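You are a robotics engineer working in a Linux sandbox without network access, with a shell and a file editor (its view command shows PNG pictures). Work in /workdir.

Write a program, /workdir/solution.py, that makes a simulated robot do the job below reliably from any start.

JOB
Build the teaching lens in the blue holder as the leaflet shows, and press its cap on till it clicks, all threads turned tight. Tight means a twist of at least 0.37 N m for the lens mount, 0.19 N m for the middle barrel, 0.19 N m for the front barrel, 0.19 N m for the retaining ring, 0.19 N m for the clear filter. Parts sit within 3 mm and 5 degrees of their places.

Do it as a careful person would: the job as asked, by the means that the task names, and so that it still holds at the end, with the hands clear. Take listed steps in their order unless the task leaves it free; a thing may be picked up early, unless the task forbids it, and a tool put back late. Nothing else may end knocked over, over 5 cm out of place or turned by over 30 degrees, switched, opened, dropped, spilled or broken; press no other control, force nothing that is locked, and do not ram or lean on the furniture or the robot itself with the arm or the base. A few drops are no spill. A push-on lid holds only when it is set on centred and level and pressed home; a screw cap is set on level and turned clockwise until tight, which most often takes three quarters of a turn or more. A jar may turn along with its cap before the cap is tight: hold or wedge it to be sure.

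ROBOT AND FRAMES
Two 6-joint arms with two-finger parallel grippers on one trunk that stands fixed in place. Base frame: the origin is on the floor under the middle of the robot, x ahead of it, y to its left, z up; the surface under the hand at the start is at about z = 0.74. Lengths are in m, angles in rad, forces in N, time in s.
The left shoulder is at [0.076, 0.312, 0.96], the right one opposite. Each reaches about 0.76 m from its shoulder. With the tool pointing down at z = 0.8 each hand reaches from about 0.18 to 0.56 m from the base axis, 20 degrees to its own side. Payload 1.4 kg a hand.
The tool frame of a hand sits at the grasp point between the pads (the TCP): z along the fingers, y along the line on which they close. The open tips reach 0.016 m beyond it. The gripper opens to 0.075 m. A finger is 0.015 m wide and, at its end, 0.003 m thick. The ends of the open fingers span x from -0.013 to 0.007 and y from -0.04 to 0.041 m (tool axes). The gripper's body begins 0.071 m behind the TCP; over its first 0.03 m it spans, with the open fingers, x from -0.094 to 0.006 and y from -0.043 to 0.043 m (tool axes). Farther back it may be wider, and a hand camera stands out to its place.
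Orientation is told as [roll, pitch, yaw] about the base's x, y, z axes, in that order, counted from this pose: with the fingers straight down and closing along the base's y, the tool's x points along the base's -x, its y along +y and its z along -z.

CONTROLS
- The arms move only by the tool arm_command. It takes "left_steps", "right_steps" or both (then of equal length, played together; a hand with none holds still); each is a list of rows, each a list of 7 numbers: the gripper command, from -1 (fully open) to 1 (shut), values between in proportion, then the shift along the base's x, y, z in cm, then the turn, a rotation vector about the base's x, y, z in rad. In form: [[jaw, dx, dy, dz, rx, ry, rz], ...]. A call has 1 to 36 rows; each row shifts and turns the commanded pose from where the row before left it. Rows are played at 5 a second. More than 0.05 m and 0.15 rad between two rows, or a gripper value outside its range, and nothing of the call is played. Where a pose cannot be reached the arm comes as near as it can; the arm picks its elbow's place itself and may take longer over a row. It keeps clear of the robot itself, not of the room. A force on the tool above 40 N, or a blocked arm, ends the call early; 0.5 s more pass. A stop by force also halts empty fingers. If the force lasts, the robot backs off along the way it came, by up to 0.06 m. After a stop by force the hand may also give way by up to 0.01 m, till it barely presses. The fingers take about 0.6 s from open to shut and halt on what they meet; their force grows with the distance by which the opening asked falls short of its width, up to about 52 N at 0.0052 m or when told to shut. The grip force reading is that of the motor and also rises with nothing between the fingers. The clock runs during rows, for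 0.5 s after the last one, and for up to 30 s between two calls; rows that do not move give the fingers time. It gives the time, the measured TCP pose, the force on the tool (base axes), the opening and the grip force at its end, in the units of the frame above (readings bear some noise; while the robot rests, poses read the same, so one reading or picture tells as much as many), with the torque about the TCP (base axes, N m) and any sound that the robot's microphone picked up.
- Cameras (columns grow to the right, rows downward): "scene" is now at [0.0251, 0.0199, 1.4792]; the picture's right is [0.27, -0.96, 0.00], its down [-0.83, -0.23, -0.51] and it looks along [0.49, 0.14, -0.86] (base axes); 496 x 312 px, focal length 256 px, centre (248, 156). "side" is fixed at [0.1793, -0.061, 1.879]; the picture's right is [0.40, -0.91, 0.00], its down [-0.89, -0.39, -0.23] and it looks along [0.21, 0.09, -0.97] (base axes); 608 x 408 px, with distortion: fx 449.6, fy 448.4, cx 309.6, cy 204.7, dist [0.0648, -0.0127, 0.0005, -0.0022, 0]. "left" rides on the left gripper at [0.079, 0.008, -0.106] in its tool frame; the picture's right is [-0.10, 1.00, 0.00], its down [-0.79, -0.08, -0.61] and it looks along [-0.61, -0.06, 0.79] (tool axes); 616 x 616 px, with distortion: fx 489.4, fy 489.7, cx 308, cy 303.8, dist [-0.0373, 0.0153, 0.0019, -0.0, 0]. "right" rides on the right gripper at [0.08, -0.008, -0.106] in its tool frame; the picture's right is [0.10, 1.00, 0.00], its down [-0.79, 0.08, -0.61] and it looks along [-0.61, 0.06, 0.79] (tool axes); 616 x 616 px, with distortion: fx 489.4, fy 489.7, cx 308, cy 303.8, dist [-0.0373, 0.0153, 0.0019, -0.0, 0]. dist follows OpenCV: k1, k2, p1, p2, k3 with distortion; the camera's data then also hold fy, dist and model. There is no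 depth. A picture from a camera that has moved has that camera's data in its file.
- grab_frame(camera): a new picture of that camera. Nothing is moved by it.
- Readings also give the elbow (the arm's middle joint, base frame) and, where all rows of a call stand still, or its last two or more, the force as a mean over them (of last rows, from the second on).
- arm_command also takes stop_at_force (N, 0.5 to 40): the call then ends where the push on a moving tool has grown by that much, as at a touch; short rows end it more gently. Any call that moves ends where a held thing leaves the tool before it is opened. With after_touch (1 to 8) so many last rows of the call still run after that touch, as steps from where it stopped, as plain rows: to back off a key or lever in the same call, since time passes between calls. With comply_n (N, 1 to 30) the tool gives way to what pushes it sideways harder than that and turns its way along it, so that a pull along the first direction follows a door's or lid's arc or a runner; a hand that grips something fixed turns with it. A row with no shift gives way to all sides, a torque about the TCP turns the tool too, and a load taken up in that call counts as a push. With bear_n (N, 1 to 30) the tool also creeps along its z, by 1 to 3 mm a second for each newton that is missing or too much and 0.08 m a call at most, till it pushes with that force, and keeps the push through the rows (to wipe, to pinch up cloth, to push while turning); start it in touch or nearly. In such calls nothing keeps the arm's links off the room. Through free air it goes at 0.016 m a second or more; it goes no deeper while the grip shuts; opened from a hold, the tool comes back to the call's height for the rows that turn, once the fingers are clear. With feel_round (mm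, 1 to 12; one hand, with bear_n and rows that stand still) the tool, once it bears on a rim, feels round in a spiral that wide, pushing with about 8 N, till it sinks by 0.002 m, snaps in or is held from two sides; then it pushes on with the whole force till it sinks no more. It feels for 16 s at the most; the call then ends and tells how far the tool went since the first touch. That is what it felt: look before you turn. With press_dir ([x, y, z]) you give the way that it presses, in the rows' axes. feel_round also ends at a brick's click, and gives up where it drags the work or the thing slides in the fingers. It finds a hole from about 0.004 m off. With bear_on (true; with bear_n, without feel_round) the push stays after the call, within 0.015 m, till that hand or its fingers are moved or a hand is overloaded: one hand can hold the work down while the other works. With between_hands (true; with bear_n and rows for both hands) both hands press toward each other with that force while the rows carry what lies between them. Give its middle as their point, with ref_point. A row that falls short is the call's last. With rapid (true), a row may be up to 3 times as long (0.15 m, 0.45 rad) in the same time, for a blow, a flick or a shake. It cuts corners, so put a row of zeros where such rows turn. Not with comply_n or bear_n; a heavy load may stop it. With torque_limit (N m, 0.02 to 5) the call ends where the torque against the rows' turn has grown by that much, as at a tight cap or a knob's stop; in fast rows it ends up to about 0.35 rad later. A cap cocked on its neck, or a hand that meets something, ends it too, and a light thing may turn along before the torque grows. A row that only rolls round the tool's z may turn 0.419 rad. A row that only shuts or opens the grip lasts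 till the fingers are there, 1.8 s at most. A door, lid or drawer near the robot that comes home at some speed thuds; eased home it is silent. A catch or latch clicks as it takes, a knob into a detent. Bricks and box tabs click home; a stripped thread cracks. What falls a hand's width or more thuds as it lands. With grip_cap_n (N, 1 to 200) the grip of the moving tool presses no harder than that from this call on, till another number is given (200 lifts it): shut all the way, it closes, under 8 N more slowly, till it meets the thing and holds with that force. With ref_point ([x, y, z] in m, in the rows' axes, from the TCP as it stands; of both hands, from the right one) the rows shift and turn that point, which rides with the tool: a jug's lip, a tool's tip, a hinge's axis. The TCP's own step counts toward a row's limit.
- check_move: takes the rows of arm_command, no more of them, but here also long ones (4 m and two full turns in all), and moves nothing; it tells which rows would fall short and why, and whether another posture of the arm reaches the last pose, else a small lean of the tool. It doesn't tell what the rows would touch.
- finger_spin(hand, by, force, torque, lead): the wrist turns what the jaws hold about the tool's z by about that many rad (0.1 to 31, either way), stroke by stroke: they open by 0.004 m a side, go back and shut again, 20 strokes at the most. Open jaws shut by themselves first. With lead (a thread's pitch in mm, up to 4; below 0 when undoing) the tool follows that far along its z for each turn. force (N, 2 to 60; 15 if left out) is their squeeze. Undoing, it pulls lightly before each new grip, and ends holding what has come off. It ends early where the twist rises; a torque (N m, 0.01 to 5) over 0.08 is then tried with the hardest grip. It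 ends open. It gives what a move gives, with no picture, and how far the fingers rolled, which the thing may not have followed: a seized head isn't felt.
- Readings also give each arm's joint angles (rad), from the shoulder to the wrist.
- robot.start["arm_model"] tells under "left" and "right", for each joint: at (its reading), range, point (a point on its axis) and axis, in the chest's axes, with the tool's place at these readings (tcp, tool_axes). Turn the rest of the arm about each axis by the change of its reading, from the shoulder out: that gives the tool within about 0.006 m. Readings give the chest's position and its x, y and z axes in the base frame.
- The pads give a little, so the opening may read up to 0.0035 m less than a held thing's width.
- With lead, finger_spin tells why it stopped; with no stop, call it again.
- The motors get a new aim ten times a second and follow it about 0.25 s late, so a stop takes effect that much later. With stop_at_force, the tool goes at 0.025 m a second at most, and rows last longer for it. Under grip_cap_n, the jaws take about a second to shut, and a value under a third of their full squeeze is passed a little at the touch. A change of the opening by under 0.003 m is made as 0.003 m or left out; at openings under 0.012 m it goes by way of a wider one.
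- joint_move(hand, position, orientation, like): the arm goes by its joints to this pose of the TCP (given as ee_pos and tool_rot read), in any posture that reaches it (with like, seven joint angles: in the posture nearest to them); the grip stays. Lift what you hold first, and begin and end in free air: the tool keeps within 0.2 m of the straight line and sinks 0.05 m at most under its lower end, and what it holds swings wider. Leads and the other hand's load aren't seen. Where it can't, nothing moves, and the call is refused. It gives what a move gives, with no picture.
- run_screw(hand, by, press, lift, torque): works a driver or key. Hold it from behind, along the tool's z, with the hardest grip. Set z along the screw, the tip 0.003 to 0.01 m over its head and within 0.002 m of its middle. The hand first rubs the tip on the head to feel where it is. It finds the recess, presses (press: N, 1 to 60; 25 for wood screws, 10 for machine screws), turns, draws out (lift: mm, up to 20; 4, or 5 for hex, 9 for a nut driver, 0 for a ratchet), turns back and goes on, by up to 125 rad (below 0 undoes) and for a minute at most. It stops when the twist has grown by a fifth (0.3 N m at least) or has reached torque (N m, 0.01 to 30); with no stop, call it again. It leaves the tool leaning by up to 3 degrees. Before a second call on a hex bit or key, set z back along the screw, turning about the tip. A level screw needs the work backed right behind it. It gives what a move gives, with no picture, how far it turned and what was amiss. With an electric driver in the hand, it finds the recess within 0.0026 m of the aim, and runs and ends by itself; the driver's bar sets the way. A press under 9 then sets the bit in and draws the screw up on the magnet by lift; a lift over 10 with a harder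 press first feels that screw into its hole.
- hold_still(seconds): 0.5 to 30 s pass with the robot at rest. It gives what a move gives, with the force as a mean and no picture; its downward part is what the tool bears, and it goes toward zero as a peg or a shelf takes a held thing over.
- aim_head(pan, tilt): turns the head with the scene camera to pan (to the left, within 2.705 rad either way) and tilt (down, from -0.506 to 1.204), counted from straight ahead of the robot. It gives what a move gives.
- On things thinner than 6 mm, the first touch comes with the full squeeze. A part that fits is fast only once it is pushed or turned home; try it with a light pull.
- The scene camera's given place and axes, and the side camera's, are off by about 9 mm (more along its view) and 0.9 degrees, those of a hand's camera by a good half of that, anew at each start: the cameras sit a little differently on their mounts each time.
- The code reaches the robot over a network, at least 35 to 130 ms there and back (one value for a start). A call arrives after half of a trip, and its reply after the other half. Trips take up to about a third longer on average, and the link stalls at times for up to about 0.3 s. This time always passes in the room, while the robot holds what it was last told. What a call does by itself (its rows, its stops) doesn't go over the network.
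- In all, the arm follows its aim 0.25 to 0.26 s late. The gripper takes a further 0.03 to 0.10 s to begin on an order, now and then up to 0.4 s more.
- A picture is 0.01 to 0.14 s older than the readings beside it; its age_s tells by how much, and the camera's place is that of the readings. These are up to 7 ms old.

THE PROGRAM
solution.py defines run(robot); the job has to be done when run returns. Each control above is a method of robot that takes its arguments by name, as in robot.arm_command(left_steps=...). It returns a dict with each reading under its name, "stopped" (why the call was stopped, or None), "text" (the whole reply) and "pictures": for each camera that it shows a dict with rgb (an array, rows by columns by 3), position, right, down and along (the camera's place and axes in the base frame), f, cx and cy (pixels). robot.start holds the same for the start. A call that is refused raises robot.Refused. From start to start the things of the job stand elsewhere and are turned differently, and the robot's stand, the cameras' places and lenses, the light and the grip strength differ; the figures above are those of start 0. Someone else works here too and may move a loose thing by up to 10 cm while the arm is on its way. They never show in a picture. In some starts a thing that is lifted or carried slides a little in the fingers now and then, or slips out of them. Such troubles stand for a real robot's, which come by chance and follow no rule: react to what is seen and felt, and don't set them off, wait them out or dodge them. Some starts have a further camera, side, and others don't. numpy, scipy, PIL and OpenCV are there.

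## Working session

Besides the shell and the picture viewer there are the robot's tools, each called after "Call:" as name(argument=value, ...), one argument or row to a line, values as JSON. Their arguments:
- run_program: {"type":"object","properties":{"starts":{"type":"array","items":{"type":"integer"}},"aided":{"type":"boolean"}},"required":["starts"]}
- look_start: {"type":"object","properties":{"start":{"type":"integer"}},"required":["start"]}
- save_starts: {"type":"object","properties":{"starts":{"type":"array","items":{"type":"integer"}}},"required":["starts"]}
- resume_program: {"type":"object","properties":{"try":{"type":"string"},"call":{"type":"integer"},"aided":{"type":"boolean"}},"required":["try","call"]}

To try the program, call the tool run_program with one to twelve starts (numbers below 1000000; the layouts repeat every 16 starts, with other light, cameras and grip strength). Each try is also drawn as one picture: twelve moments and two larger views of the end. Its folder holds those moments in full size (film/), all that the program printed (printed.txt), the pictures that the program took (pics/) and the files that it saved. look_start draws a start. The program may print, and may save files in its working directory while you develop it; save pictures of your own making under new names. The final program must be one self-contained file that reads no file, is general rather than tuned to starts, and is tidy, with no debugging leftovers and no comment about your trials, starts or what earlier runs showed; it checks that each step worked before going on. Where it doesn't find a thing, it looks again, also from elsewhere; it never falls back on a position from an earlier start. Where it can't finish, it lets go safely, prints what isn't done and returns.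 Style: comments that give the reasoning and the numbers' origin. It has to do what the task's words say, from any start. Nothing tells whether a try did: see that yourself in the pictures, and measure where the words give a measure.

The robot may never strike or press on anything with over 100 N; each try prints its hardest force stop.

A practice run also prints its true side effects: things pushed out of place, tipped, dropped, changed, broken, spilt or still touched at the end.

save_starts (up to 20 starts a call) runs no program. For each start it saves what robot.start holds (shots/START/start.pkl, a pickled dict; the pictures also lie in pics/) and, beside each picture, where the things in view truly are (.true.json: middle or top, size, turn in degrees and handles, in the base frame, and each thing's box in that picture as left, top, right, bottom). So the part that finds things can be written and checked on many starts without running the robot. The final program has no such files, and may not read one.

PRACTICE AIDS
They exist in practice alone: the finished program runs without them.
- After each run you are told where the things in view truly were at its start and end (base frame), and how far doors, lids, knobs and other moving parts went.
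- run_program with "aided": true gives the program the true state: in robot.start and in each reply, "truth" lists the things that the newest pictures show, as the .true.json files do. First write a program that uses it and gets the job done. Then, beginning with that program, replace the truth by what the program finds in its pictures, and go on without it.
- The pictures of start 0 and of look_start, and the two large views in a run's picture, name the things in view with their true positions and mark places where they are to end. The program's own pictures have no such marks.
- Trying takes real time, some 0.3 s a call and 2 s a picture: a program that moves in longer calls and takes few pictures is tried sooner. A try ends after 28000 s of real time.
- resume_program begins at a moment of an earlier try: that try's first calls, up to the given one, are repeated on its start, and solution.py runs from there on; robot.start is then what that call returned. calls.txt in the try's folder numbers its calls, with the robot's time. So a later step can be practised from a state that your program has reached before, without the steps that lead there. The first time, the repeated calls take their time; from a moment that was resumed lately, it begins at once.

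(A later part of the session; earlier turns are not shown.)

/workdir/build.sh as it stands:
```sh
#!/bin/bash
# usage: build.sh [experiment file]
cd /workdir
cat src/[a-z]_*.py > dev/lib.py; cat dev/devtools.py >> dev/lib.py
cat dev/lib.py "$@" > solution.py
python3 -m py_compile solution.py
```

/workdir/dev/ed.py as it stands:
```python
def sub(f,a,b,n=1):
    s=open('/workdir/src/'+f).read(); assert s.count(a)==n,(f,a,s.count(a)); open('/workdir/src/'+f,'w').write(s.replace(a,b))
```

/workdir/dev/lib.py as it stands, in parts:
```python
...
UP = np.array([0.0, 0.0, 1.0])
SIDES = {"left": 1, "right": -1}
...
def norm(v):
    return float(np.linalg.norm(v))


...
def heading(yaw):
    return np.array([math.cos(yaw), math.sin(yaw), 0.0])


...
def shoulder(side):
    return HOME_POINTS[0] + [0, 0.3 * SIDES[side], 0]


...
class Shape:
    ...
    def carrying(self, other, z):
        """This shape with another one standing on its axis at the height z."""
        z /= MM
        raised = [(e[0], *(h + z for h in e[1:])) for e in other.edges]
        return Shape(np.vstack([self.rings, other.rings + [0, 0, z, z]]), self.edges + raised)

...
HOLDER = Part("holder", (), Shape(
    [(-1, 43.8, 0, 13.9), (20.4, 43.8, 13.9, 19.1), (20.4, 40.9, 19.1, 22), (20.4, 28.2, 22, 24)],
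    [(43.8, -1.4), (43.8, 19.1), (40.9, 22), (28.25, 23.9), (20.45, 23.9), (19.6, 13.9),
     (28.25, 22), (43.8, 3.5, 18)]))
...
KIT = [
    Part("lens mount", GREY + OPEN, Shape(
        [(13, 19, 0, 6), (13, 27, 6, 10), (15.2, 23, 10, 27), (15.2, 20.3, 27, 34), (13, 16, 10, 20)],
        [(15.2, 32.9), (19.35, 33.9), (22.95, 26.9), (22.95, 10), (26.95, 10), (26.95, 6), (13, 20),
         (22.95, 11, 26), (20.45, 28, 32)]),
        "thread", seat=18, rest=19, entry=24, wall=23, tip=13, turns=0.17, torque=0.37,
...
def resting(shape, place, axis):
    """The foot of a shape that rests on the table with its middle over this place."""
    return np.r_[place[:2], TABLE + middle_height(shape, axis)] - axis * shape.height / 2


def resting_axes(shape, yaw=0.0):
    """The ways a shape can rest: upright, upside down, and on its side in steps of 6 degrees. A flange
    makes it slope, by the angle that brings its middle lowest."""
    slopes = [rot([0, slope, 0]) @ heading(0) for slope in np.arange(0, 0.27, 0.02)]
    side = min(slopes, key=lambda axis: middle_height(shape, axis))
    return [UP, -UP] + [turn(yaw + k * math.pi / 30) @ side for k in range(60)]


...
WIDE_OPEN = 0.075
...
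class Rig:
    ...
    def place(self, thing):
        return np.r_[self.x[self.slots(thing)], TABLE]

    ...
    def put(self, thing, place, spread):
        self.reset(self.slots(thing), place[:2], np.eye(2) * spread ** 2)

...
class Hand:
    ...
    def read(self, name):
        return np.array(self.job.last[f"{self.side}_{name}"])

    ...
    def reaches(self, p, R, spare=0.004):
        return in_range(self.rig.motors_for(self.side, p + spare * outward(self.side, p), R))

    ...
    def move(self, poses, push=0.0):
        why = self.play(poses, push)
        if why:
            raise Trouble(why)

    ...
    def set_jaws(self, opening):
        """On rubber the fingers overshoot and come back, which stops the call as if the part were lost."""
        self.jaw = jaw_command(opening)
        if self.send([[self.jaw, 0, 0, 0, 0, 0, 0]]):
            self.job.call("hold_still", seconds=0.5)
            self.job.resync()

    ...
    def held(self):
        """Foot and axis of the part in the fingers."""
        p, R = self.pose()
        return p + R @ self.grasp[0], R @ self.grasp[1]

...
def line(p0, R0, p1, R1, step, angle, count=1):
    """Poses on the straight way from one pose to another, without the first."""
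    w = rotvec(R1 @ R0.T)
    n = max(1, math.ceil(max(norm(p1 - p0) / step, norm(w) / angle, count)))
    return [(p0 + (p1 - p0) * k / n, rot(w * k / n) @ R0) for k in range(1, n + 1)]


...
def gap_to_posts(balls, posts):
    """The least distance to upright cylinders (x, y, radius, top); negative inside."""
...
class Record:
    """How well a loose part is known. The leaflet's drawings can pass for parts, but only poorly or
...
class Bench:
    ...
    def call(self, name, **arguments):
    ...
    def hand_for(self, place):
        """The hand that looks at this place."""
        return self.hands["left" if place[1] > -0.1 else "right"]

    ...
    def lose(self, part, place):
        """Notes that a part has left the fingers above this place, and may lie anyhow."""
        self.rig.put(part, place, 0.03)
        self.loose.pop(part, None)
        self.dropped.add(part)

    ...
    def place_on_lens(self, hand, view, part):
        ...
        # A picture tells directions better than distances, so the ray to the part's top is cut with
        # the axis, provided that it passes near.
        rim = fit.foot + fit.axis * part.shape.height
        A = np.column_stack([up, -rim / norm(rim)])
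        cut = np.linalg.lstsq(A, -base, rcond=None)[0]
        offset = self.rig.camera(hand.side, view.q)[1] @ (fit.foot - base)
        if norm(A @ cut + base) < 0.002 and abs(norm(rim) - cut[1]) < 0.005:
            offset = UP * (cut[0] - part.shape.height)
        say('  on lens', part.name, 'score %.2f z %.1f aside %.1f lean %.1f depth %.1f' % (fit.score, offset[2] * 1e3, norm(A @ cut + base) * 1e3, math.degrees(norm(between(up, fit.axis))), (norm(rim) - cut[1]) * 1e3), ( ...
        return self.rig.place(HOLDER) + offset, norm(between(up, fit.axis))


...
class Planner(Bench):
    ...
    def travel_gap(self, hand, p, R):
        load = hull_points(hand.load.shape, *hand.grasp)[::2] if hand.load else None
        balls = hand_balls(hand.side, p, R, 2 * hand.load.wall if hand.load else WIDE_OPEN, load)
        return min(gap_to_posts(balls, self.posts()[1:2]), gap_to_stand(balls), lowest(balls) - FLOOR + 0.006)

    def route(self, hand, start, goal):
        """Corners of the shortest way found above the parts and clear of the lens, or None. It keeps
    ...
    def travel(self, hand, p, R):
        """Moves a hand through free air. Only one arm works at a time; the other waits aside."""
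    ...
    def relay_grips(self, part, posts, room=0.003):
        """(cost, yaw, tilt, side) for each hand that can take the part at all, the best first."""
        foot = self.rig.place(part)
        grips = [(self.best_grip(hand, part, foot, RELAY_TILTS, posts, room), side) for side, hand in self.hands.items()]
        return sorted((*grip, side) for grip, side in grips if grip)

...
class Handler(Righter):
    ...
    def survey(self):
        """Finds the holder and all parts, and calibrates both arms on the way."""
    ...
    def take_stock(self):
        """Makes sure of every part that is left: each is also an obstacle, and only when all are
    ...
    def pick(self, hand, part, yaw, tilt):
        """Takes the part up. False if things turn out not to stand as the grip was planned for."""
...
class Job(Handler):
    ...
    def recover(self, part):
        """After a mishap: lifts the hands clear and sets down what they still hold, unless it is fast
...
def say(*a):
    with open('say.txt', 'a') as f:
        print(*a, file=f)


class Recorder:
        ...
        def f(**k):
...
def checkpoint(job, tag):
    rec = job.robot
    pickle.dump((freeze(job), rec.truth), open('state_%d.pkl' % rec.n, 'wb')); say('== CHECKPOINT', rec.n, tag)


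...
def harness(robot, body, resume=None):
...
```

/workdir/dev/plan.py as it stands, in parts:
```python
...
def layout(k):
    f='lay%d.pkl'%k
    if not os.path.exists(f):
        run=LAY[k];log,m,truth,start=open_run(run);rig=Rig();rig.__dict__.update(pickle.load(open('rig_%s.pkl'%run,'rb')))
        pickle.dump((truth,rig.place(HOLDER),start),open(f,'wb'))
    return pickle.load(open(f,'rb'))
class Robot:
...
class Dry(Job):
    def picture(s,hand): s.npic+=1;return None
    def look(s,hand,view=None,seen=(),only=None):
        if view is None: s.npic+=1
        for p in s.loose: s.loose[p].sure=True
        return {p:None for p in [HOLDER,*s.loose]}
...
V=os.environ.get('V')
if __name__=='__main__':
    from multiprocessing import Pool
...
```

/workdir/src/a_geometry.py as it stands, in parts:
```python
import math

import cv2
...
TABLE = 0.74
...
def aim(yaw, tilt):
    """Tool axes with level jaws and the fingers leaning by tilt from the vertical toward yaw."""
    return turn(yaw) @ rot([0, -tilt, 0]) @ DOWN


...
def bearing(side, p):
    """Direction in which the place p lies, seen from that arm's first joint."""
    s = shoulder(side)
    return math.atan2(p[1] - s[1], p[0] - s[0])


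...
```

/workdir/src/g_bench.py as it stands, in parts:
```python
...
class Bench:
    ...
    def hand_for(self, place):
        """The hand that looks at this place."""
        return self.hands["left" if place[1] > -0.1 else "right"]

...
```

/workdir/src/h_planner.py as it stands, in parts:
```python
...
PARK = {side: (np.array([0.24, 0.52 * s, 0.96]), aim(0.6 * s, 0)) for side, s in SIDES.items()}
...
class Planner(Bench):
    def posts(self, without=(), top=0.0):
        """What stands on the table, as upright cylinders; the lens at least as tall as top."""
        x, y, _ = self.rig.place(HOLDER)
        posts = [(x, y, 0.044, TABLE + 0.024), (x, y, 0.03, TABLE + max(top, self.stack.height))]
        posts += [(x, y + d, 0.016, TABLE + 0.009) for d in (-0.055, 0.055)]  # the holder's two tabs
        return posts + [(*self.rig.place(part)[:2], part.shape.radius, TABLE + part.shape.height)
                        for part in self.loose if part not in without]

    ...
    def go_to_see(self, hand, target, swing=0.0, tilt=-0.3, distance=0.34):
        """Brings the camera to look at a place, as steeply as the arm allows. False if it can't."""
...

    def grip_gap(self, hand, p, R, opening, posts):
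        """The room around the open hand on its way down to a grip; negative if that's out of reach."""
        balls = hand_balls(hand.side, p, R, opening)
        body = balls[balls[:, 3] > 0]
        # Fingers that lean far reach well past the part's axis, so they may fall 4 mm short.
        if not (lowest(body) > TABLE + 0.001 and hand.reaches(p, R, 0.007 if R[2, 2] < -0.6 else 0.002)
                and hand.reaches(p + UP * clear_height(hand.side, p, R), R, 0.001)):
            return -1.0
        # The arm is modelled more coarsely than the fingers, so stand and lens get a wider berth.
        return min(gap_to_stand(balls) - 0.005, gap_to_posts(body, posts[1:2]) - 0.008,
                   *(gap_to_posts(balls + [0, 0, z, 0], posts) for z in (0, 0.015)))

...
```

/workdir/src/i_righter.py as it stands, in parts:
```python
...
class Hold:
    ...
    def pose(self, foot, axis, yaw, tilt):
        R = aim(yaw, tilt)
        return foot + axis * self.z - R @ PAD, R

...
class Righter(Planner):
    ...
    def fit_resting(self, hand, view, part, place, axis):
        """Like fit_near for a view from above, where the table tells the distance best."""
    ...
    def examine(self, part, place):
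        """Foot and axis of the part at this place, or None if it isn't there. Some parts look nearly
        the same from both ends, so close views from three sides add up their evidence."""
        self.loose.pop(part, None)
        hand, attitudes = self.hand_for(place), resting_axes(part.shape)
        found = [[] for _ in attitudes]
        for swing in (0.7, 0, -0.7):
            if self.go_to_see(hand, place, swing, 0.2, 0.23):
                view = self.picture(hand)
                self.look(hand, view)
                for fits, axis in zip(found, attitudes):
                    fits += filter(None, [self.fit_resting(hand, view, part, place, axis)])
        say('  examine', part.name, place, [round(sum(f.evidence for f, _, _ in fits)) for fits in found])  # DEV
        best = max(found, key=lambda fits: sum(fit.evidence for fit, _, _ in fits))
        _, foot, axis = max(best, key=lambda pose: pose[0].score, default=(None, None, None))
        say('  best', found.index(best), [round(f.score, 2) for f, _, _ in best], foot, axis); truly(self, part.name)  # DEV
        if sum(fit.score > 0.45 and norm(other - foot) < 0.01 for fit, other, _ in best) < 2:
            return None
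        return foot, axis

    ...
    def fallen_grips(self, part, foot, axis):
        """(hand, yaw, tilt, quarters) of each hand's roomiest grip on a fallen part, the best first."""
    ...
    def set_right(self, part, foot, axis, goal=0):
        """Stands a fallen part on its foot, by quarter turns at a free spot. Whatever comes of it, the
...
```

```bash
cd /workdir/dev; cat > e2.py <<'E'
from ed import sub
sub('h_planner.py','''    def grip_gap(self, hand, p, R, opening, posts):''','''    def go_round(self, place, swings, tilt, distance):
        """Brings the nearer arm's camera to see a place from these sides, and yields the hand at each.
        Where the arm does not get that close or that far round, it does with less."""
        hand = min(self.hands.values(), key=lambda hand: norm(place - shoulder(hand.side)) - 0.08 * SIDES[hand.side] / 2)
        for swing in swings:
            if any(self.go_to_see(hand, place, swing * share, tilt, distance + back)
                   for share in (1, 0.5) for back in (0, 0.04, 0.08)):
                yield hand

    def grip_gap(self, hand, p, R, opening, posts):''')
sub('i_righter.py','''        hand, attitudes = self.hand_for(place), resting_axes(part.shape)
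        found = [[] for _ in attitudes]
        for swing in (0.7, 0, -0.7):
            if self.go_to_see(hand, place, swing, 0.2, 0.23):
                view = self.picture(hand)
                self.look(hand, view)
                for fits, axis in zip(found, attitudes):
                    fits += filter(None, [self.fit_resting(hand, view, part, place, axis)])
        say('  examine', part.name, place, [round(sum(f.evidence for f, _, _ in fits)) for fits in found])  # DEV''','''        attitudes = resting_axes(part.shape)
        found = [[] for _ in attitudes]
        for hand in self.go_round(place, (0.7, 0, -0.7), 0.2, 0.23):
            view = self.picture(hand)
            self.look(hand, view)
            for fits, axis in zip(found, attitudes):
                fits += filter(None, [self.fit_resting(hand, view, part, place, axis)])
        say('  examine', part.name, place, [round(sum(f.evidence for f, _, _ in fits)) for fits in found[:2]], max(round(sum(f.evidence for f, _, _ in fits)) for fits in found[2:]))  # DEV''')
E
python3 e2.py; cd ..; ./build.sh dev/z6.py; cd dev; cat > fall.py <<'E'
# dry run of the righting for random falls
from plan import *
import traceback
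def fall(a):
    k,seed=a;truth,H,start=layout(k);r=Robot(start);job=Dry(r);r.job=job;r.leaf=truth['leaflet'];job.txt=txt=[];job.npic=0;r.doing='x'
    lib.say=lambda *a:None;lib.truly=lib.checkpoint=lambda *a:None
    job.rng=rng=np.random.default_rng(seed*16+k);job.pmove=0;rig=job.rig
    for side in SIDES:
        sl=rig.first[side]+np.arange(22);rig.x[sl]=rng.multivariate_normal(rig.x[sl],rig.C[np.ix_(sl,sl)]*0.4)
    rig.put(HOLDER,H,0.001);r.true={};n=rng.integers(12);part=KIT[n]
    for p in KIT[:n]: job.built.append(p);job.stack=job.stack.carrying(p.shape,p.seat)
    for p in KIT[n:]: rig.put(p,np.array(truth[p.name]['centre']),0.001);job.loose[p]=Record();job.loose[p].sure=True;r.true[p]=rig.place(p)
    origin=rig.place(part);del job.loose[part];del r.true[part]
    for hand in job.hands.values(): hand.move(line(*hand.pose(), *PARK[hand.side], 0.04, 0.12))
    while True:
        t=rng.random()**2;place=origin*(1-t)+H*t+heading(rng.uniform(0,6.3))*rng.uniform(0.03,0.12)
        if 0.2<place[0]<0.68 and gap_to_posts(np.array([[*place,part.shape.radius]]),job.posts())>0.001: break
    ax=resting_axes(part.shape);axis=ax[1] if rng.random()<0.6 else ax[2+rng.integers(60)]
    foot=resting(part.shape,place,axis);job.lose(part,place)
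    job.examine=lambda part,place:(foot,axis) if part in job.dropped and not state['done'] else (resting(part.shape,place,UP),UP)
    job.locate=lambda hand,part,foot,axis:(foot,axis)
    state={'done':False};res='ok';t0=time.time()
    nv=sum(1 for h in job.go_round(place,(0.7,0,-0.7),0.2,0.23))
    room=gap_to_posts(np.array([[*place,part.shape.radius]]),job.posts())
    try: 
        for _ in range(4):
            if job.set_right(part,foot,axis): break
        else: res='FAIL loops'
    except Exception as e:
        res='FAIL %s grips %d %s'%(str(e)[-25:],len(job.fallen_grips(part,foot,axis)),' < '.join(f.name for f in traceback.extract_tb(sys.exc_info()[2])[:0:-1]))
    return '%d/%d %s %s %s %s views %d room %.0f lens %.0f %.0fs leaf %.0f parts %.0f %s'%(k,seed,res,part.name,place[:2].round(2),'down' if axis[2]<-0.7 else 'side %.1f'%math.atan2(axis[1],axis[0]),nv,room*1e3,norm(place-H)*1e3,time.time()-t0,r.gap[0]*1e3,r.pgap[0]*1e3,txt or '')
if __name__=='__main__':
    from multiprocessing import Pool
    ks=eval(sys.argv[1]);seeds=eval(sys.argv[2])
    for l in Pool(2).imap(fall,[(k,s) for s in seeds for k in ks]): print(l,flush=True)
E
export OMP_NUM_THREADS=1 OPENBLAS_NUM_THREADS=1; timeout 560 python3 fall.py "range(16)" "range(8)" > fall.txt 2>&1; wc -l fall.txt; grep -c " ok " fall.txt; grep -v " ok " fall.txt | cut -c1-200; grep -v "views 3" fall.txt | cut -c1-200
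```

```text
128 fall.txt
114
5/1 FAIL ere it can't be set right grips 0 set_right iris unit [0.58 0.2 ] side -2.7 views 3 room 7 lens 86 0s leaf 154 parts 82 
5/2 FAIL to [ 0.316 -0.03   0.833] grips 1 travel < bring < set_right clear filter [0.43 0.11] side -1.3 views 3 room 18 lens 89 2s leaf 186 parts 68 
6/3 FAIL ere it can't be set right grips 0 set_right front cap [0.59 0.28] down views 1 room 5 lens 77 1s leaf 184 parts 1000 
8/4 FAIL ere it can't be set right grips 0 set_right middle barrel [ 0.61 -0.06] side 2.2 views 3 room 126 lens 219 0s leaf 128 parts 86 
1/5 FAIL ere it can't be set right grips 0 set_right clear filter [0.59 0.27] side -0.4 views 1 room 3 lens 75 0s leaf 161 parts 320 
3/5 FAIL ere it can't be set right grips 0 set_right clear filter [0.6  0.04] side -2.8 views 1 room 8 lens 80 0s leaf 146 parts 315 
6/5 FAIL ere it can't be set right grips 0 set_right front barrel [0.6  0.14] side 2.3 views 3 room 42 lens 123 1s leaf 119 parts 76 
8/5 FAIL ere it can't be set right grips 0 set_right clear filter [0.59 0.18] down views 2 room 9 lens 80 1s leaf 167 parts 135 
15/5 FAIL ere it can't be set right grips 0 set_right iris unit [0.6  0.04] side 0.9 views 3 room 14 lens 76 0s leaf 147 parts 83 
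7/6 FAIL ere it can't be set right grips 0 set_right clear filter [0.61 0.11] side -0.2 views 1 room 23 lens 94 0s leaf 151 parts 128 
12/6 FAIL ere it can't be set right grips 0 set_right middle barrel [ 0.68 -0.04] down views 3 room 90 lens 207 0s leaf 95 parts 56 
0/7 FAIL ere it can't be set right grips 0 set_right iris unit [0.39 0.15] side -1.4 views 3 room 5 lens 132 0s leaf 277 parts 88 
9/7 FAIL ere it can't be set right grips 0 set_right retaining ring [0.63 0.04] side -1.6 views 3 room 10 lens 152 1s leaf 142 parts 99 
15/7 FAIL ere it can't be set right grips 0 set_right front cap [ 0.59 -0.02] side -0.9 views 1 room 16 lens 88 0s leaf 274 parts 1000 
3/0 ok front cap [0.62 0.04] down views 1 room 31 lens 103 3s leaf 52 parts 1000 
15/0 ok front cap [ 0.55 -0.07] down views 1 room 14 lens 111 2s leaf 122 parts 1000 
4/1 ok clear filter [0.6  0.08] down views 1 room 30 lens 102 1s leaf 81 parts 109 
12/1 ok retaining ring [ 0.58 -0.02] down views 1 room 38 lens 125 2s leaf 97 parts 146 
12/2 ok clear filter [0.62 0.17] down views 2 room 35 lens 130 2s leaf 71 parts 29 
6/3 FAIL ere it can't be set right grips 0 set_right front cap [0.59 0.28] down views 1 room 5 lens 77 1s leaf 184 parts 1000 
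7/3 ok clear filter [0.58 0.05] down views 1 room 24 lens 107 2s leaf 104 parts 150 
1/5 FAIL ere it can't be set right grips 0 set_right clear filter [0.59 0.27] side -0.4 views 1 room 3 lens 75 0s leaf 161 parts 320 
3/5 FAIL ere it can't be set right grips 0 set_right clear filter [0.6  0.04] side -2.8 views 1 room 8 lens 80 0s leaf 146 parts 315 
8/5 FAIL ere it can't be set right grips 0 set_right clear filter [0.59 0.18] down views 2 room 9 lens 80 1s leaf 167 parts 135 
7/6 FAIL ere it can't be set right grips 0 set_right clear filter [0.61 0.11] side -0.2 views 1 room 23 lens 94 0s leaf 151 parts 128 
15/7 FAIL ere it can't be set right grips 0 set_right front cap [ 0.59 -0.02] side -0.9 views 1 room 16 lens 88 0s leaf 274 parts 1000 
```

```bash
cd /workdir/dev; ls *.py | tr '\n' ' '; head -3 z*.py | cut -c1-160; grep -l "goal" *.py
```

```text
crop.py devtools.py drops.py e1.py e2.py e3.py e4.py e5.py e6.py e7.py ed.py fall.py fing.py fits.py kin.py lib.py libold.py main.py models0.py models1.py mont.py off.py pics.py plan.py poses.py refine.py replay.py res.py t1.py t10.py t11.py t12.py t13.py t14.py t15.py t16.py t17.py t18.py t2.py t20.py t21.py t3.py t30.py t31.py t32.py t33.py t34.py t35.py t36.py t37.py t38.py t39.py t4.py t40.py t41.py t42.py t43.py t44.py t45.py t46.py t47.py t5.py t50.py t51.py t52.py t53.py t54.py t55.py t56.py t57.py t58.py t59.py t6.py t60.py t61.py t62.py t63.py t64.py t65.py t66.py t67.py t68.py t69.py t7.py t70.py t71.py t72.py t73.py t74.py t75.py t76.py t77.py t78.py t79.py t8.py t80.py t81.py t82.py t83.py t9.py t90.py t91.py t92.py under.py vis0.py x0.py x1.py x2.py x3.py x4.py x5.py x6.py x7.py x8.py y1.py y2.py y2a.py y2b.py y3.py z1.py z2.py z3.py z4.py z5.py z6.py ==> z1.py <==
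def true_pose(job, part):
    t = job.robot.truth[part.name]; say('  RAW', {k: v for k, v in t.items() if k != 'box'})
    return t

==> z2.py <==
RESUME = ('036_start155', 111)
def body(job):
    for side, q in (('right', [0.6, 1.2, 0.6, 0.7, 1.175, -0.55]), ('right', [0.16, 1.2, 0.6, 0.7, 1.57, 0]), ('right', [0.3, 1.2, 0.6, 1.1, 1.57, 0]), ('left',

==> z3.py <==
RESUME = ('033_start136', 500)
def body(job):
    job.recover(KIT[5]); job.survey = lambda: None; job.add(KIT[5]); job.add(KIT[6])

==> z4.py <==
# the whole job, with the lens's place misjudged by 1.5 mm and the aim off by 1.5 mm more at each first descent
class Stall(Job):
    rng = np.random.default_rng(5); shifted = None

==> z5.py <==
# from a checkpoint on, with the first descent of each part aimed 2.4 mm off
RESUME = ('044_start155', 872)
class Stall(Job):

==> z6.py <==
# the whole job, with faults put in now and then
class Faulty(Job):
    fault = None
e1.py
lib.py
libold.py
t46.py
t56.py
t57.py
z1.py
```

```bash
cd /workdir/dev; cat z1.py; cat > e2.py <<'E'
from ed import sub
s=open('/workdir/src/h_planner.py').read()
a=s.index('    def go_round(');b=s.index('    def grip_gap(')
s=s[:a]+'''    def go_round(self, place, tilt, distance):
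        """Brings a camera to see a place from three sides, or as many as can be had, and yields the
        hand at each."""
        hands = sorted(self.hands.values(), key=lambda hand: hand is not self.hand_for(place))
        views = (hand for hand in hands for swing in (0.7, 0, -0.7, 1.2, -1.2, 0.35, -0.35)
                 if any(self.go_to_see(hand, place, swing, tilt, distance + back) for back in (0, 0.04, 0.08)))
        return itertools.islice(views, 3)

'''+s[b:]
open('/workdir/src/h_planner.py','w').write(s)
sub('a_geometry.py','import math\n','import itertools\nimport math\n')
sub('i_righter.py','self.go_round(place, (0.7, 0, -0.7), 0.2, 0.23)','self.go_round(place, 0.2, 0.23)')
sub('g_bench.py','''        """The hand that looks at this place."""
        return self.hands["left" if place[1] > -0.1 else "right"]''','''        """The hand that looks at this place. The left one builds, so it takes more than half where it can."""
        return self.hands["left" if place[1] > np.clip(place[0] - 0.6, -0.1, 0) else "right"]''')
E
python3 e2.py; sed -i 's/job.go_round(place,(0.7,0,-0.7),0.2,0.23)/job.go_round(place,0.2,0.23)/' fall.py; cd ..; ./build.sh dev/z6.py; cd dev; export OMP_NUM_THREADS=1 OPENBLAS_NUM_THREADS=1; timeout 560 python3 fall.py "range(16)" "range(8)" > fall.txt 2>&1; grep -c " ok " fall.txt;  grep -v "views 3" fall.txt | cut -c1-200; grep -n "linear_sum" ../src/*.py
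```

```text
def true_pose(job, part):
    t = job.robot.truth[part.name]; say('  RAW', {k: v for k, v in t.items() if k != 'box'})
    return t


def photos(job, hand, target, tag):
    say('== PHOTOS', tag)
    for sw, t, d in ((0, -0.3, 0.2), (0.7, 0.1, 0.2), (-0.7, 0.3, 0.2), (0, 0.5, 0.21), (0, 0, 0.3)):
        hand.jaw = -1.0
        for tilt in np.arange(t, 0.75, 0.1):
            pose = job.viewpoint(hand, target + UP * 0.015, bearing(hand.side, target) + sw, tilt, d)
            if hand.reaches(*pose) and job.travel_gap(hand, *pose) > 0.022 and job.route(hand, hand.pose(), pose):
                job.travel(hand, *pose); job.look(hand); break


def body(job):
    job.survey(); job.take_stock(); checkpoint(job, 'surveyed')
    c = np.array(job.robot.truth['lens mount']['centre'])
    k = min(range(16), key=lambda k: norm(np.array(pickle.load(open('/workdir/dev/lay%d.pkl' % k, 'rb'))[0]['lens mount']['centre']) - c))
    part = KIT[{14: 9, 13: 5, 12: 10, 15: 11}.get(k, k)]; say('PART', part.name)
    for goal, tag in ((2, 'inverted'), (1, 'lying')):
        job.loose.pop(part)
        hand, spot = job.set_right(part, job.rig.place(part), UP, goal=goal)
        photos(job, hand, spot, tag); t = true_pose(job, part); checkpoint(job, tag)
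        for _ in range(3):
            try:
                job.take_stock(); break
            except Trouble as e:
                say('TROUBLE', e)
        t = true_pose(job, part); say('RESULT', tag, part.name, t['tilt'], ((job.rig.place(part) - t['centre'])[:2] * 1e3).round(1))
        checkpoint(job, 'righted')
        if t['tilt'] > 10: break


def run(robot):
    harness(robot, body, RESUME)
114
../src/a_geometry.py:6:from scipy.optimize import linear_sum_assignment
```

```bash
cd /workdir; sed -i '/linear_sum_assignment/d' src/a_geometry.py; cat > dev/z7.py <<'E'
# parts are let fall, tipped, one after the other; each has to be found and stood up again
def toss(job, part, rng):
    for _ in range(3):
        job.take_stock()
        grips = job.relay_grips(part, job.posts([part]))
        if not grips: return False
        _, yaw, tilt, side = grips[0]; hand = job.hands[side]
        if job.pick(hand, part, yaw, tilt): break
    else:
        return False
    p0 = hand.pose()[0]
    for _ in range(300):
        p = p0 + heading(rng.uniform(0, 6.28)) * rng.uniform(0, 0.15); p[2] = rng.uniform(0.82, 0.86)
        R = aim(bearing(side, p) + rng.uniform(-1.2, 1.2), rng.uniform(-0.9, -0.45))
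        if p[0] > 0.33 and -0.4 < p[1] < 0.55 and hand.reaches(p, R, 0.02) and job.travel_gap(hand, p, R) > 0.02 and gap_to_posts(np.array([[*p[:2], TABLE, 0.03]]), job.posts()) > 0.0 and job.route(hand, hand.pose(), (p, R)):
            job.travel(hand, p, R); break
    hand.set_jaws(WIDE_OPEN)
    say('    TOSS', part.name, hand.held()[0].round(3), hand.held()[1].round(2))
    job.call('hold_still', seconds=2.0)
    return True
def body(job):
    rng = np.random.default_rng(int(job.robot.start['pictures']['scene']['rgb'].astype(int).sum()))
    job.survey(); job.take_stock(); checkpoint(job, 'surveyed')
    for i in rng.permutation(12):
        if job.robot.n > 1000: break
        part = KIT[i]; n0 = job.robot.n; result = 'loops'
        try:
            if not toss(job, part, rng): continue
        except Trouble as e:
            say('TROUBLE', e)
        except DeadEnd as e:
            say('RESULT stock', e); break
        checkpoint(job, 'tossed ' + part.name); first = None
        for _ in range(6):
            try:
                job.recover(part)
                first = first or dict(job.robot.truth[part.name])
                job.take_stock(); result = 'ok'; break
            except Trouble as e:
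                say('TROUBLE', e)
            except DeadEnd as e:
                result = 'DEADEND ' + str(e); break
        t = job.robot.truth[part.name]
        say('RESULT', part.name, result, 'calls', n0, job.robot.n, 'fell', first and (first['centre'], first['tilt']), 'now', t['centre'], t['tilt'], ((job.rig.place(part) - t['centre'])[:2] * 1e3).round(1))
        if result != 'ok':
            job.built.append(part); job.loose.pop(part, None)
def run(robot):
    harness(robot, body)
E
./build.sh dev/z7.py
```

```text
(no output)
```

Call:
run_program(
  starts=[192,193,194,195,196,197,198,199,200,202,204,206],
  aided=true,
)

```text
start 192: the program ran to its end; ended at 2661 s after 1046 calls; force stops 0; side effects: none; picture: runs/048_start192/film.png
truly, at the start (base frame, m): small lens cell middle [0.593, 0.159, 0.752], turned -177.0 degrees; aperture ring middle [0.406, 0.411, 0.749], turned 56.0 degrees; iris unit middle [0.396, 0.232, 0.749], turned 161.0 degrees; flat lens cell middle [0.372, -0.147, 0.747], turned 145.0 degrees; focus ring middle [0.472, 0.61, 0.752], turned 13.0 degrees; large lens cell middle [0.34, 0.553, 0.75], turned -80.0 degrees; lens mount middle [0.545, 0.27, 0.757], turned -127.0 degrees; middle barrel middle [0.403, 0.022, 0.76], turned -147.0 degrees; front barrel middle [0.548, -0.007, 0.762], turned -44.0 degrees; retaining ring middle [0.651, -0.258, 0.751], turned 144.0 degrees; clear filter middle [0.439, 0.149, 0.745], turned -97.0 degrees; front cap middle [0.604, 0.097, 0.746], turned -175.0 degrees
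truly, at the end (base frame, m): small lens cell middle [0.593, 0.159, 0.752], turned -177.0 degrees; aperture ring middle [0.415, 0.406, 0.749], turned 50.0 degrees; iris unit middle [0.386, 0.214, 0.749], turned 179.0 degrees; flat lens cell middle [0.34, -0.108, 0.747], turned 158.0 degrees; focus ring middle [0.472, 0.61, 0.752], turned 13.0 degrees; large lens cell middle [0.306, 0.434, 0.75], turned 108.0 degrees; lens mount middle [0.509, 0.338, 0.757], turned -2.0 degrees; middle barrel middle [0.403, 0.022, 0.76], turned -147.0 degrees; front barrel middle [0.548, -0.007, 0.762], turned -44.0 degrees; retaining ring middle [0.645, -0.259, 0.751], turned 144.0 degrees; clear filter middle [0.36, 0.191, 0.755], turned -160.0 degrees; front cap middle [0.598, 0.101, 0.746], turned -174.0 degrees

start 193: the program ran to its end; ended at 6700 s after 1425 calls; force stops 0; side effects: none; picture: runs/048_start193/film.png
truly, at the start (base frame, m): small lens cell middle [0.472, 0.135, 0.752], turned 0.0 degrees; aperture ring middle [0.577, 0.374, 0.749], turned -129.0 degrees; iris unit middle [0.523, 0.64, 0.749], turned -114.0 degrees; flat lens cell middle [0.53, 0.001, 0.747], turned -21.0 degrees; focus ring middle [0.435, 0.229, 0.752], turned -163.0 degrees; large lens cell middle [0.348, 0.413, 0.75], turned 167.0 degrees; lens mount middle [0.374, 0.332, 0.757], turned -164.0 degrees; middle barrel middle [0.511, -0.191, 0.76], turned -57.0 degrees; front barrel middle [0.595, 0.112, 0.762], turned -64.0 degrees; retaining ring middle [0.605, 0.022, 0.751], turned 77.0 degrees; clear filter middle [0.603, 0.22, 0.745], turned 174.0 degrees; front cap middle [0.439, -0.032, 0.746], turned 69.0 degrees
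truly, at the end (base frame, m): small lens cell middle [0.284, 0.122, 0.752], turned 55.0 degrees; aperture ring middle [0.61, 0.325, 0.749], turned -135.0 degrees; iris unit middle [0.519, 0.636, 0.749], turned -114.0 degrees; flat lens cell middle [0.53, 0.001, 0.747], turned -21.0 degrees; focus ring middle [0.435, 0.229, 0.752], turned -163.0 degrees; large lens cell middle [0.333, 0.386, 0.75], turned -152.0 degrees; lens mount middle [0.23, 0.319, 0.757], turned -24.0 degrees; middle barrel middle [0.505, -0.193, 0.76], turned -56.0 degrees; front barrel middle [0.595, 0.112, 0.762], turned -64.0 degrees; retaining ring middle [0.589, 0.013, 0.751], turned 77.0 degrees; clear filter middle [0.6, 0.22, 0.745], turned 174.0 degrees; front cap middle [0.439, -0.032, 0.746], turned 69.0 degrees

start 194: the program ran to its end; ended at 1850 s after 1018 calls; force stops 0; side effects: none; picture: runs/048_start194/film.png
truly, at the start (base frame, m): small lens cell middle [0.68, -0.006, 0.752], turned 23.0 degrees; aperture ring middle [0.634, 0.603, 0.749], turned -168.0 degrees; iris unit middle [0.454, 0.518, 0.749], turned -20.0 degrees; flat lens cell middle [0.54, 0.01, 0.747], turned -168.0 degrees; focus ring middle [0.591, 0.122, 0.752], turned 14.0 degrees; large lens cell middle [0.483, 0.685, 0.75], turned 161.0 degrees; lens mount middle [0.441, 0.116, 0.757], turned 90.0 degrees; middle barrel middle [0.37, -0.093, 0.76], turned 75.0 degrees; front barrel middle [0.498, 0.391, 0.762], turned 56.0 degrees; retaining ring middle [0.389, -0.233, 0.751], turned 149.0 degrees; clear filter middle [0.304, 0.229, 0.745], turned -165.0 degrees; front cap middle [0.419, 0.279, 0.746], turned 90.0 degrees
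truly, at the end (base frame, m): small lens cell middle [0.646, 0.015, 0.752], turned 23.0 degrees; aperture ring middle [0.628, 0.6, 0.749], turned -168.0 degrees; iris unit middle [0.295, 0.545, 0.749], turned 64.0 degrees; flat lens cell middle [0.335, 0.353, 0.747], turned -23.0 degrees; focus ring middle [0.638, 0.076, 0.752], turned 16.0 degrees; large lens cell middle [0.479, 0.681, 0.75], turned 161.0 degrees; lens mount middle [0.289, -0.179, 0.757], turned 41.0 degrees; middle barrel middle [0.342, 0.052, 0.76], turned 12.0 degrees; front barrel middle [0.412, 0.41, 0.762], turned -88.0 degrees; retaining ring middle [0.356, -0.178, 0.751], turned 170.0 degrees; clear filter middle [0.304, 0.229, 0.745], turned -165.0 degrees; front cap middle [0.411, 0.192, 0.746], turned 19.0 degrees

start 195: the program ran to its end; ended at 2361 s after 1046 calls; force stops 0; side effects: none; picture: runs/048_start195/film.png
truly, at the start (base frame, m): small lens cell middle [0.427, 0.06, 0.752], turned 142.0 degrees; aperture ring middle [0.407, 0.268, 0.749], turned 152.0 degrees; iris unit middle [0.52, 0.162, 0.749], turned -81.0 degrees; flat lens cell middle [0.535, -0.335, 0.747], turned 130.0 degrees; focus ring middle [0.37, 0.184, 0.752], turned -86.0 degrees; large lens cell middle [0.611, 0.214, 0.75], turned -18.0 degrees; lens mount middle [0.55, 0.343, 0.757], turned 5.0 degrees; middle barrel middle [0.393, -0.074, 0.76], turned 13.0 degrees; front barrel middle [0.472, -0.474, 0.762], turned -93.0 degrees; retaining ring middle [0.354, -0.175, 0.751], turned -93.0 degrees; clear filter middle [0.606, -0.014, 0.745], turned 178.0 degrees; front cap middle [0.599, -0.223, 0.746], turned 54.0 degrees
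truly, at the end (base frame, m): small lens cell middle [0.318, -0.081, 0.752], turned -8.0 degrees; aperture ring middle [0.389, 0.175, 0.749], turned 61.0 degrees; iris unit middle [0.516, 0.164, 0.749], turned -81.0 degrees; flat lens cell middle [0.304, -0.436, 0.747], turned 50.0 degrees; focus ring middle [0.313, 0.182, 0.752], turned 37.0 degrees; large lens cell middle [0.596, 0.223, 0.75], turned -54.0 degrees; lens mount middle [0.425, 0.229, 0.757], turned -134.0 degrees; middle barrel middle [0.419, -0.057, 0.76], turned 8.0 degrees; front barrel middle [0.398, -0.446, 0.762], turned -27.0 degrees; retaining ring middle [0.344, -0.213, 0.751], turned -33.0 degrees; clear filter middle [0.606, -0.014, 0.745], turned 178.0 degrees; front cap middle [0.593, -0.224, 0.746], turned 54.0 degrees

start 196: the program ran to its end; ended at 2493 s after 1122 calls; force stops 0; side effects: none; picture: runs/048_start196/film.png
truly, at the start (base frame, m): small lens cell middle [0.6, -0.216, 0.752], turned -152.0 degrees; aperture ring middle [0.545, 0.364, 0.749], turned 34.0 degrees; iris unit middle [0.667, 0.447, 0.749], turned -27.0 degrees; flat lens cell middle [0.514, -0.222, 0.747], turned 45.0 degrees; focus ring middle [0.486, 0.263, 0.752], turned 133.0 degrees; large lens cell middle [0.364, 0.361, 0.75], turned 24.0 degrees; lens mount middle [0.429, 0.45, 0.757], turned -155.0 degrees; middle barrel middle [0.487, -0.126, 0.76], turned -79.0 degrees; front barrel middle [0.293, 0.033, 0.762], turned -95.0 degrees; retaining ring middle [0.412, 0.141, 0.751], turned 71.0 degrees; clear filter middle [0.552, 0.056, 0.745], turned -154.0 degrees; front cap middle [0.59, 0.244, 0.746], turned 1.0 degrees
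truly, at the end (base frame, m): small lens cell middle [0.396, -0.333, 0.752], turned -105.0 degrees; aperture ring middle [0.419, 0.24, 0.764], turned -151.0 degrees; iris unit middle [0.665, 0.446, 0.749], turned -27.0 degrees; flat lens cell middle [0.344, -0.421, 0.747], turned 24.0 degrees; focus ring middle [0.326, 0.163, 0.752], turned -174.0 degrees; large lens cell middle [0.291, 0.459, 0.75], turned 149.0 degrees; lens mount middle [0.418, 0.4, 0.757], turned 136.0 degrees; middle barrel middle [0.368, -0.197, 0.76], turned -152.0 degrees; front barrel middle [0.29, 0.029, 0.762], turned -95.0 degrees; retaining ring middle [0.408, 0.213, 0.751], turned 6.0 degrees; clear filter middle [0.558, 0.063, 0.745], turned -129.0 degrees; front cap middle [0.585, 0.242, 0.746], turned 1.0 degrees

start 197: the program ran to its end; ended at 1903 s after 1093 calls; force stops 0; side effects: none; picture: runs/048_start197/film.png
truly, at the start (base frame, m): small lens cell middle [0.411, -0.242, 0.752], turned 82.0 degrees; aperture ring middle [0.318, 0.563, 0.749], turned 153.0 degrees; iris unit middle [0.48, 0.224, 0.749], turned -145.0 degrees; flat lens cell middle [0.51, -0.128, 0.747], turned 110.0 degrees; focus ring middle [0.374, 0.122, 0.752], turned -144.0 degrees; large lens cell middle [0.466, 0.042, 0.75], turned 154.0 degrees; lens mount middle [0.583, 0.242, 0.757], turned -8.0 degrees; middle barrel middle [0.437, -0.044, 0.76], turned 110.0 degrees; front barrel middle [0.607, 0.149, 0.762], turned 25.0 degrees; retaining ring middle [0.593, -0.083, 0.751], turned 118.0 degrees; clear filter middle [0.662, 0.252, 0.745], turned -86.0 degrees; front cap middle [0.618, 0.04, 0.746], turned 162.0 degrees
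truly, at the end (base frame, m): small lens cell middle [0.306, -0.434, 0.752], turned -90.0 degrees; aperture ring middle [0.296, 0.543, 0.749], turned 14.0 degrees; iris unit middle [0.327, 0.383, 0.749], turned 85.0 degrees; flat lens cell middle [0.373, -0.167, 0.747], turned 63.0 degrees; focus ring middle [0.34, 0.151, 0.752], turned 131.0 degrees; large lens cell middle [0.34, 0.3, 0.75], turned -60.0 degrees; lens mount middle [0.579, 0.244, 0.757], turned -7.0 degrees; middle barrel middle [0.418, -0.035, 0.76], turned 112.0 degrees; front barrel middle [0.459, 0.3, 0.762], turned 132.0 degrees; retaining ring middle [0.591, -0.081, 0.751], turned 119.0 degrees; clear filter middle [0.66, 0.253, 0.745], turned -86.0 degrees; front cap middle [0.61, 0.045, 0.746], turned 162.0 degrees

start 198: the program ran to its end; ended at 1367 s after 804 calls; force stops 0; side effects: none; picture: runs/048_start198/film.png
truly, at the start (base frame, m): small lens cell middle [0.633, 0.153, 0.752], turned -40.0 degrees; aperture ring middle [0.405, 0.52, 0.749], turned -57.0 degrees; iris unit middle [0.613, 0.601, 0.749], turned -148.0 degrees; flat lens cell middle [0.519, 0.026, 0.747], turned -66.0 degrees; focus ring middle [0.54, 0.375, 0.752], turned 57.0 degrees; large lens cell middle [0.363, 0.317, 0.75], turned 178.0 degrees; lens mount middle [0.399, 0.423, 0.757], turned 106.0 degrees; middle barrel middle [0.496, -0.221, 0.76], turned 62.0 degrees; front barrel middle [0.59, 0.066, 0.762], turned 88.0 degrees; retaining ring middle [0.651, -0.148, 0.751], turned -102.0 degrees; clear filter middle [0.446, 0.212, 0.745], turned -5.0 degrees; front cap middle [0.63, 0.239, 0.746], turned 69.0 degrees
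truly, at the end (base frame, m): small lens cell middle [0.59, 0.166, 0.752], turned -40.0 degrees; aperture ring middle [0.298, 0.501, 0.749], turned 102.0 degrees; iris unit middle [0.583, 0.543, 0.749], turned -162.0 degrees; flat lens cell middle [0.515, 0.02, 0.747], turned -66.0 degrees; focus ring middle [0.441, 0.324, 0.752], turned 165.0 degrees; large lens cell middle [0.339, 0.328, 0.75], turned 118.0 degrees; lens mount middle [0.396, 0.448, 0.757], turned 42.0 degrees; middle barrel middle [0.324, -0.227, 0.76], turned -6.0 degrees; front barrel middle [0.564, 0.077, 0.762], turned 88.0 degrees; retaining ring middle [0.647, -0.149, 0.751], turned -102.0 degrees; clear filter middle [0.378, 0.255, 0.745], turned 148.0 degrees; front cap middle [0.631, 0.231, 0.746], turned 69.0 degrees

start 199: the program ran to its end; ended at 3050 s after 1012 calls; force stops 0; side effects: none; picture: runs/048_start199/film.png
truly, at the start (base frame, m): small lens cell middle [0.422, 0.11, 0.752], turned 53.0 degrees; aperture ring middle [0.645, 0.462, 0.749], turned 21.0 degrees; iris unit middle [0.414, 0.37, 0.749], turned 63.0 degrees; flat lens cell middle [0.318, 0.117, 0.747], turned 136.0 degrees; focus ring middle [0.513, 0.479, 0.752], turned 47.0 degrees; large lens cell middle [0.464, 0.292, 0.75], turned -178.0 degrees; lens mount middle [0.431, 0.218, 0.757], turned -29.0 degrees; middle barrel middle [0.457, -0.112, 0.76], turned -85.0 degrees; front barrel middle [0.559, -0.073, 0.762], turned -73.0 degrees; retaining ring middle [0.616, -0.184, 0.751], turned 63.0 degrees; clear filter middle [0.595, 0.106, 0.745], turned -143.0 degrees; front cap middle [0.59, 0.368, 0.746], turned 33.0 degrees
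truly, at the end (base frame, m): small lens cell middle [0.327, 0.073, 0.752], turned 115.0 degrees; aperture ring middle [0.62, 0.459, 0.749], turned 21.0 degrees; iris unit middle [0.356, 0.392, 0.749], turned 124.0 degrees; flat lens cell middle [0.316, -0.035, 0.747], turned -56.0 degrees; focus ring middle [0.511, 0.478, 0.752], turned 47.0 degrees; large lens cell middle [0.338, 0.233, 0.75], turned 148.0 degrees; lens mount middle [0.377, 0.229, 0.766], turned -93.0 degrees; middle barrel middle [0.374, -0.19, 0.76], turned -42.0 degrees; front barrel middle [0.535, -0.079, 0.762], turned -73.0 degrees; retaining ring middle [0.615, -0.211, 0.751], turned 62.0 degrees; clear filter middle [0.592, 0.107, 0.745], turned -143.0 degrees; front cap middle [0.581, 0.367, 0.746], turned 33.0 degrees

start 200: the program ran to its end; ended at 1282 s after 765 calls; force stops 0; side effects: none; picture: runs/048_start200/film.png
truly, at the start (base frame, m): small lens cell middle [0.429, 0.316, 0.752], turned 82.0 degrees; aperture ring middle [0.426, 0.231, 0.749], turned -42.0 degrees; iris unit middle [0.701, 0.401, 0.749], turned -140.0 degrees; flat lens cell middle [0.415, -0.133, 0.747], turned -121.0 degrees; focus ring middle [0.514, 0.354, 0.752], turned -141.0 degrees; large lens cell middle [0.571, 0.496, 0.75], turned -96.0 degrees; lens mount middle [0.569, 0.001, 0.757], turned -164.0 degrees; middle barrel middle [0.651, -0.132, 0.76], turned -71.0 degrees; front barrel middle [0.356, -0.059, 0.762], turned -4.0 degrees; retaining ring middle [0.656, -0.256, 0.751], turned 72.0 degrees; clear filter middle [0.617, 0.273, 0.745], turned -73.0 degrees; front cap middle [0.355, 0.117, 0.746], turned -165.0 degrees
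truly, at the end (base frame, m): small lens cell middle [0.344, 0.365, 0.752], turned 51.0 degrees; aperture ring middle [0.283, 0.342, 0.749], turned -60.0 degrees; iris unit middle [0.71, 0.405, 0.749], turned -139.0 degrees; flat lens cell middle [0.375, -0.169, 0.747], turned 107.0 degrees; focus ring middle [0.449, 0.38, 0.752], turned 157.0 degrees; large lens cell middle [0.556, 0.491, 0.75], turned -97.0 degrees; lens mount middle [0.563, 0.007, 0.757], turned -163.0 degrees; middle barrel middle [0.614, -0.144, 0.76], turned -71.0 degrees; front barrel middle [0.356, -0.058, 0.762], turned -5.0 degrees; retaining ring middle [0.644, -0.254, 0.751], turned 72.0 degrees; clear filter middle [0.617, 0.273, 0.745], turned -73.0 degrees; front cap middle [0.356, 0.229, 0.746], turned 136.0 degrees

start 202: the program ran to its end; ended at 1537 s after 865 calls; force stops 0; side effects: none; picture: runs/048_start202/film.png
truly, at the start (base frame, m): small lens cell middle [0.685, -0.221, 0.752], turned 111.0 degrees; aperture ring middle [0.404, 0.575, 0.749], turned -70.0 degrees; iris unit middle [0.498, 0.401, 0.749], turned 107.0 degrees; flat lens cell middle [0.286, -0.182, 0.747], turned 126.0 degrees; focus ring middle [0.57, 0.273, 0.752], turned -25.0 degrees; large lens cell middle [0.402, 0.129, 0.75], turned 142.0 degrees; lens mount middle [0.603, 0.576, 0.757], turned -146.0 degrees; middle barrel middle [0.598, -0.083, 0.76], turned 86.0 degrees; front barrel middle [0.426, 0.004, 0.762], turned -179.0 degrees; retaining ring middle [0.56, -0.215, 0.751], turned 128.0 degrees; clear filter middle [0.638, 0.441, 0.745], turned 163.0 degrees; front cap middle [0.538, 0.031, 0.746], turned -166.0 degrees
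truly, at the end (base frame, m): small lens cell middle [0.645, -0.224, 0.752], turned 111.0 degrees; aperture ring middle [0.344, 0.539, 0.749], turned 97.0 degrees; iris unit middle [0.501, 0.39, 0.749], turned 118.0 degrees; flat lens cell middle [0.293, -0.14, 0.747], turned 150.0 degrees; focus ring middle [0.567, 0.272, 0.752], turned -25.0 degrees; large lens cell middle [0.366, 0.362, 0.75], turned 34.0 degrees; lens mount middle [0.598, 0.574, 0.757], turned -146.0 degrees; middle barrel middle [0.593, -0.084, 0.76], turned 86.0 degrees; front barrel middle [0.443, -0.004, 0.762], turned -162.0 degrees; retaining ring middle [0.394, -0.227, 0.751], turned 62.0 degrees; clear filter middle [0.632, 0.441, 0.745], turned 161.0 degrees; front cap middle [0.53, 0.034, 0.746], turned -166.0 degrees

start 204: the program ran to its end; ended at 1720 s after 952 calls; force stops 0; side effects: none; picture: runs/048_start204/film.png
truly, at the start (base frame, m): small lens cell middle [0.385, -0.005, 0.752], turned -115.0 degrees; aperture ring middle [0.328, 0.164, 0.749], turned -89.0 degrees; iris unit middle [0.553, 0.363, 0.749], turned -103.0 degrees; flat lens cell middle [0.363, -0.289, 0.747], turned -10.0 degrees; focus ring middle [0.437, 0.177, 0.752], turned -20.0 degrees; large lens cell middle [0.645, 0.137, 0.75], turned -72.0 degrees; lens mount middle [0.297, 0.547, 0.757], turned 111.0 degrees; middle barrel middle [0.638, 0.035, 0.76], turned 134.0 degrees; front barrel middle [0.555, -0.122, 0.762], turned 57.0 degrees; retaining ring middle [0.504, -0.027, 0.751], turned -84.0 degrees; clear filter middle [0.64, 0.253, 0.745], turned 171.0 degrees; front cap middle [0.537, 0.21, 0.746], turned 171.0 degrees
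truly, at the end (base frame, m): small lens cell middle [0.343, 0.025, 0.752], turned -114.0 degrees; aperture ring middle [0.323, 0.374, 0.749], turned 72.0 degrees; iris unit middle [0.548, 0.363, 0.749], turned -103.0 degrees; flat lens cell middle [0.306, -0.164, 0.747], turned -110.0 degrees; focus ring middle [0.338, 0.154, 0.752], turned 41.0 degrees; large lens cell middle [0.631, 0.141, 0.75], turned -72.0 degrees; lens mount middle [0.352, 0.448, 0.757], turned 140.0 degrees; middle barrel middle [0.607, 0.004, 0.76], turned 135.0 degrees; front barrel middle [0.393, -0.232, 0.762], turned -139.0 degrees; retaining ring middle [0.299, -0.053, 0.751], turned -100.0 degrees; clear filter middle [0.638, 0.253, 0.745], turned 170.0 degrees; front cap middle [0.367, 0.301, 0.746], turned 113.0 degrees; leaflet middle [0.814, 0.09, 0.873], turned -90.0 degrees

start 206: the program ran to its end; ended at 2022 s after 932 calls; force stops 0; side effects: none; picture: runs/048_start206/film.png
truly, at the start (base frame, m): small lens cell middle [0.425, 0.2, 0.752], turned 112.0 degrees; aperture ring middle [0.416, 0.34, 0.749], turned -3.0 degrees; iris unit middle [0.364, 0.527, 0.749], turned 15.0 degrees; flat lens cell middle [0.479, -0.199, 0.747], turned 12.0 degrees; focus ring middle [0.578, 0.035, 0.752], turned 171.0 degrees; large lens cell middle [0.519, 0.261, 0.75], turned 164.0 degrees; lens mount middle [0.349, 0.241, 0.757], turned 1.0 degrees; middle barrel middle [0.356, -0.194, 0.76], turned -3.0 degrees; front barrel middle [0.424, -0.085, 0.762], turned -38.0 degrees; retaining ring middle [0.568, -0.128, 0.751], turned -76.0 degrees; clear filter middle [0.396, 0.114, 0.745], turned -73.0 degrees; front cap middle [0.593, 0.158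, 0.746], turned -164.0 degrees
truly, at the end (base frame, m): small lens cell middle [0.301, 0.343, 0.752], turned 87.0 degrees; aperture ring middle [0.317, 0.401, 0.749], turned -63.0 degrees; iris unit middle [0.365, 0.45, 0.749], turned 74.0 degrees; flat lens cell middle [0.394, -0.367, 0.747], turned -53.0 degrees; focus ring middle [0.576, 0.038, 0.752], turned 170.0 degrees; large lens cell middle [0.355, 0.392, 0.761], turned -58.0 degrees; lens mount middle [0.343, 0.242, 0.757], turned 65.0 degrees; middle barrel middle [0.318, -0.291, 0.76], turned 28.0 degrees; front barrel middle [0.404, -0.061, 0.762], turned -38.0 degrees; retaining ring middle [0.561, -0.131, 0.751], turned -76.0 degrees; clear filter middle [0.373, 0.181, 0.745], turned -54.0 degrees; front cap middle [0.591, 0.158, 0.746], turned -164.0 degrees; leaflet middle [0.805, 0.112, 0.873], turned -90.0 degrees
```

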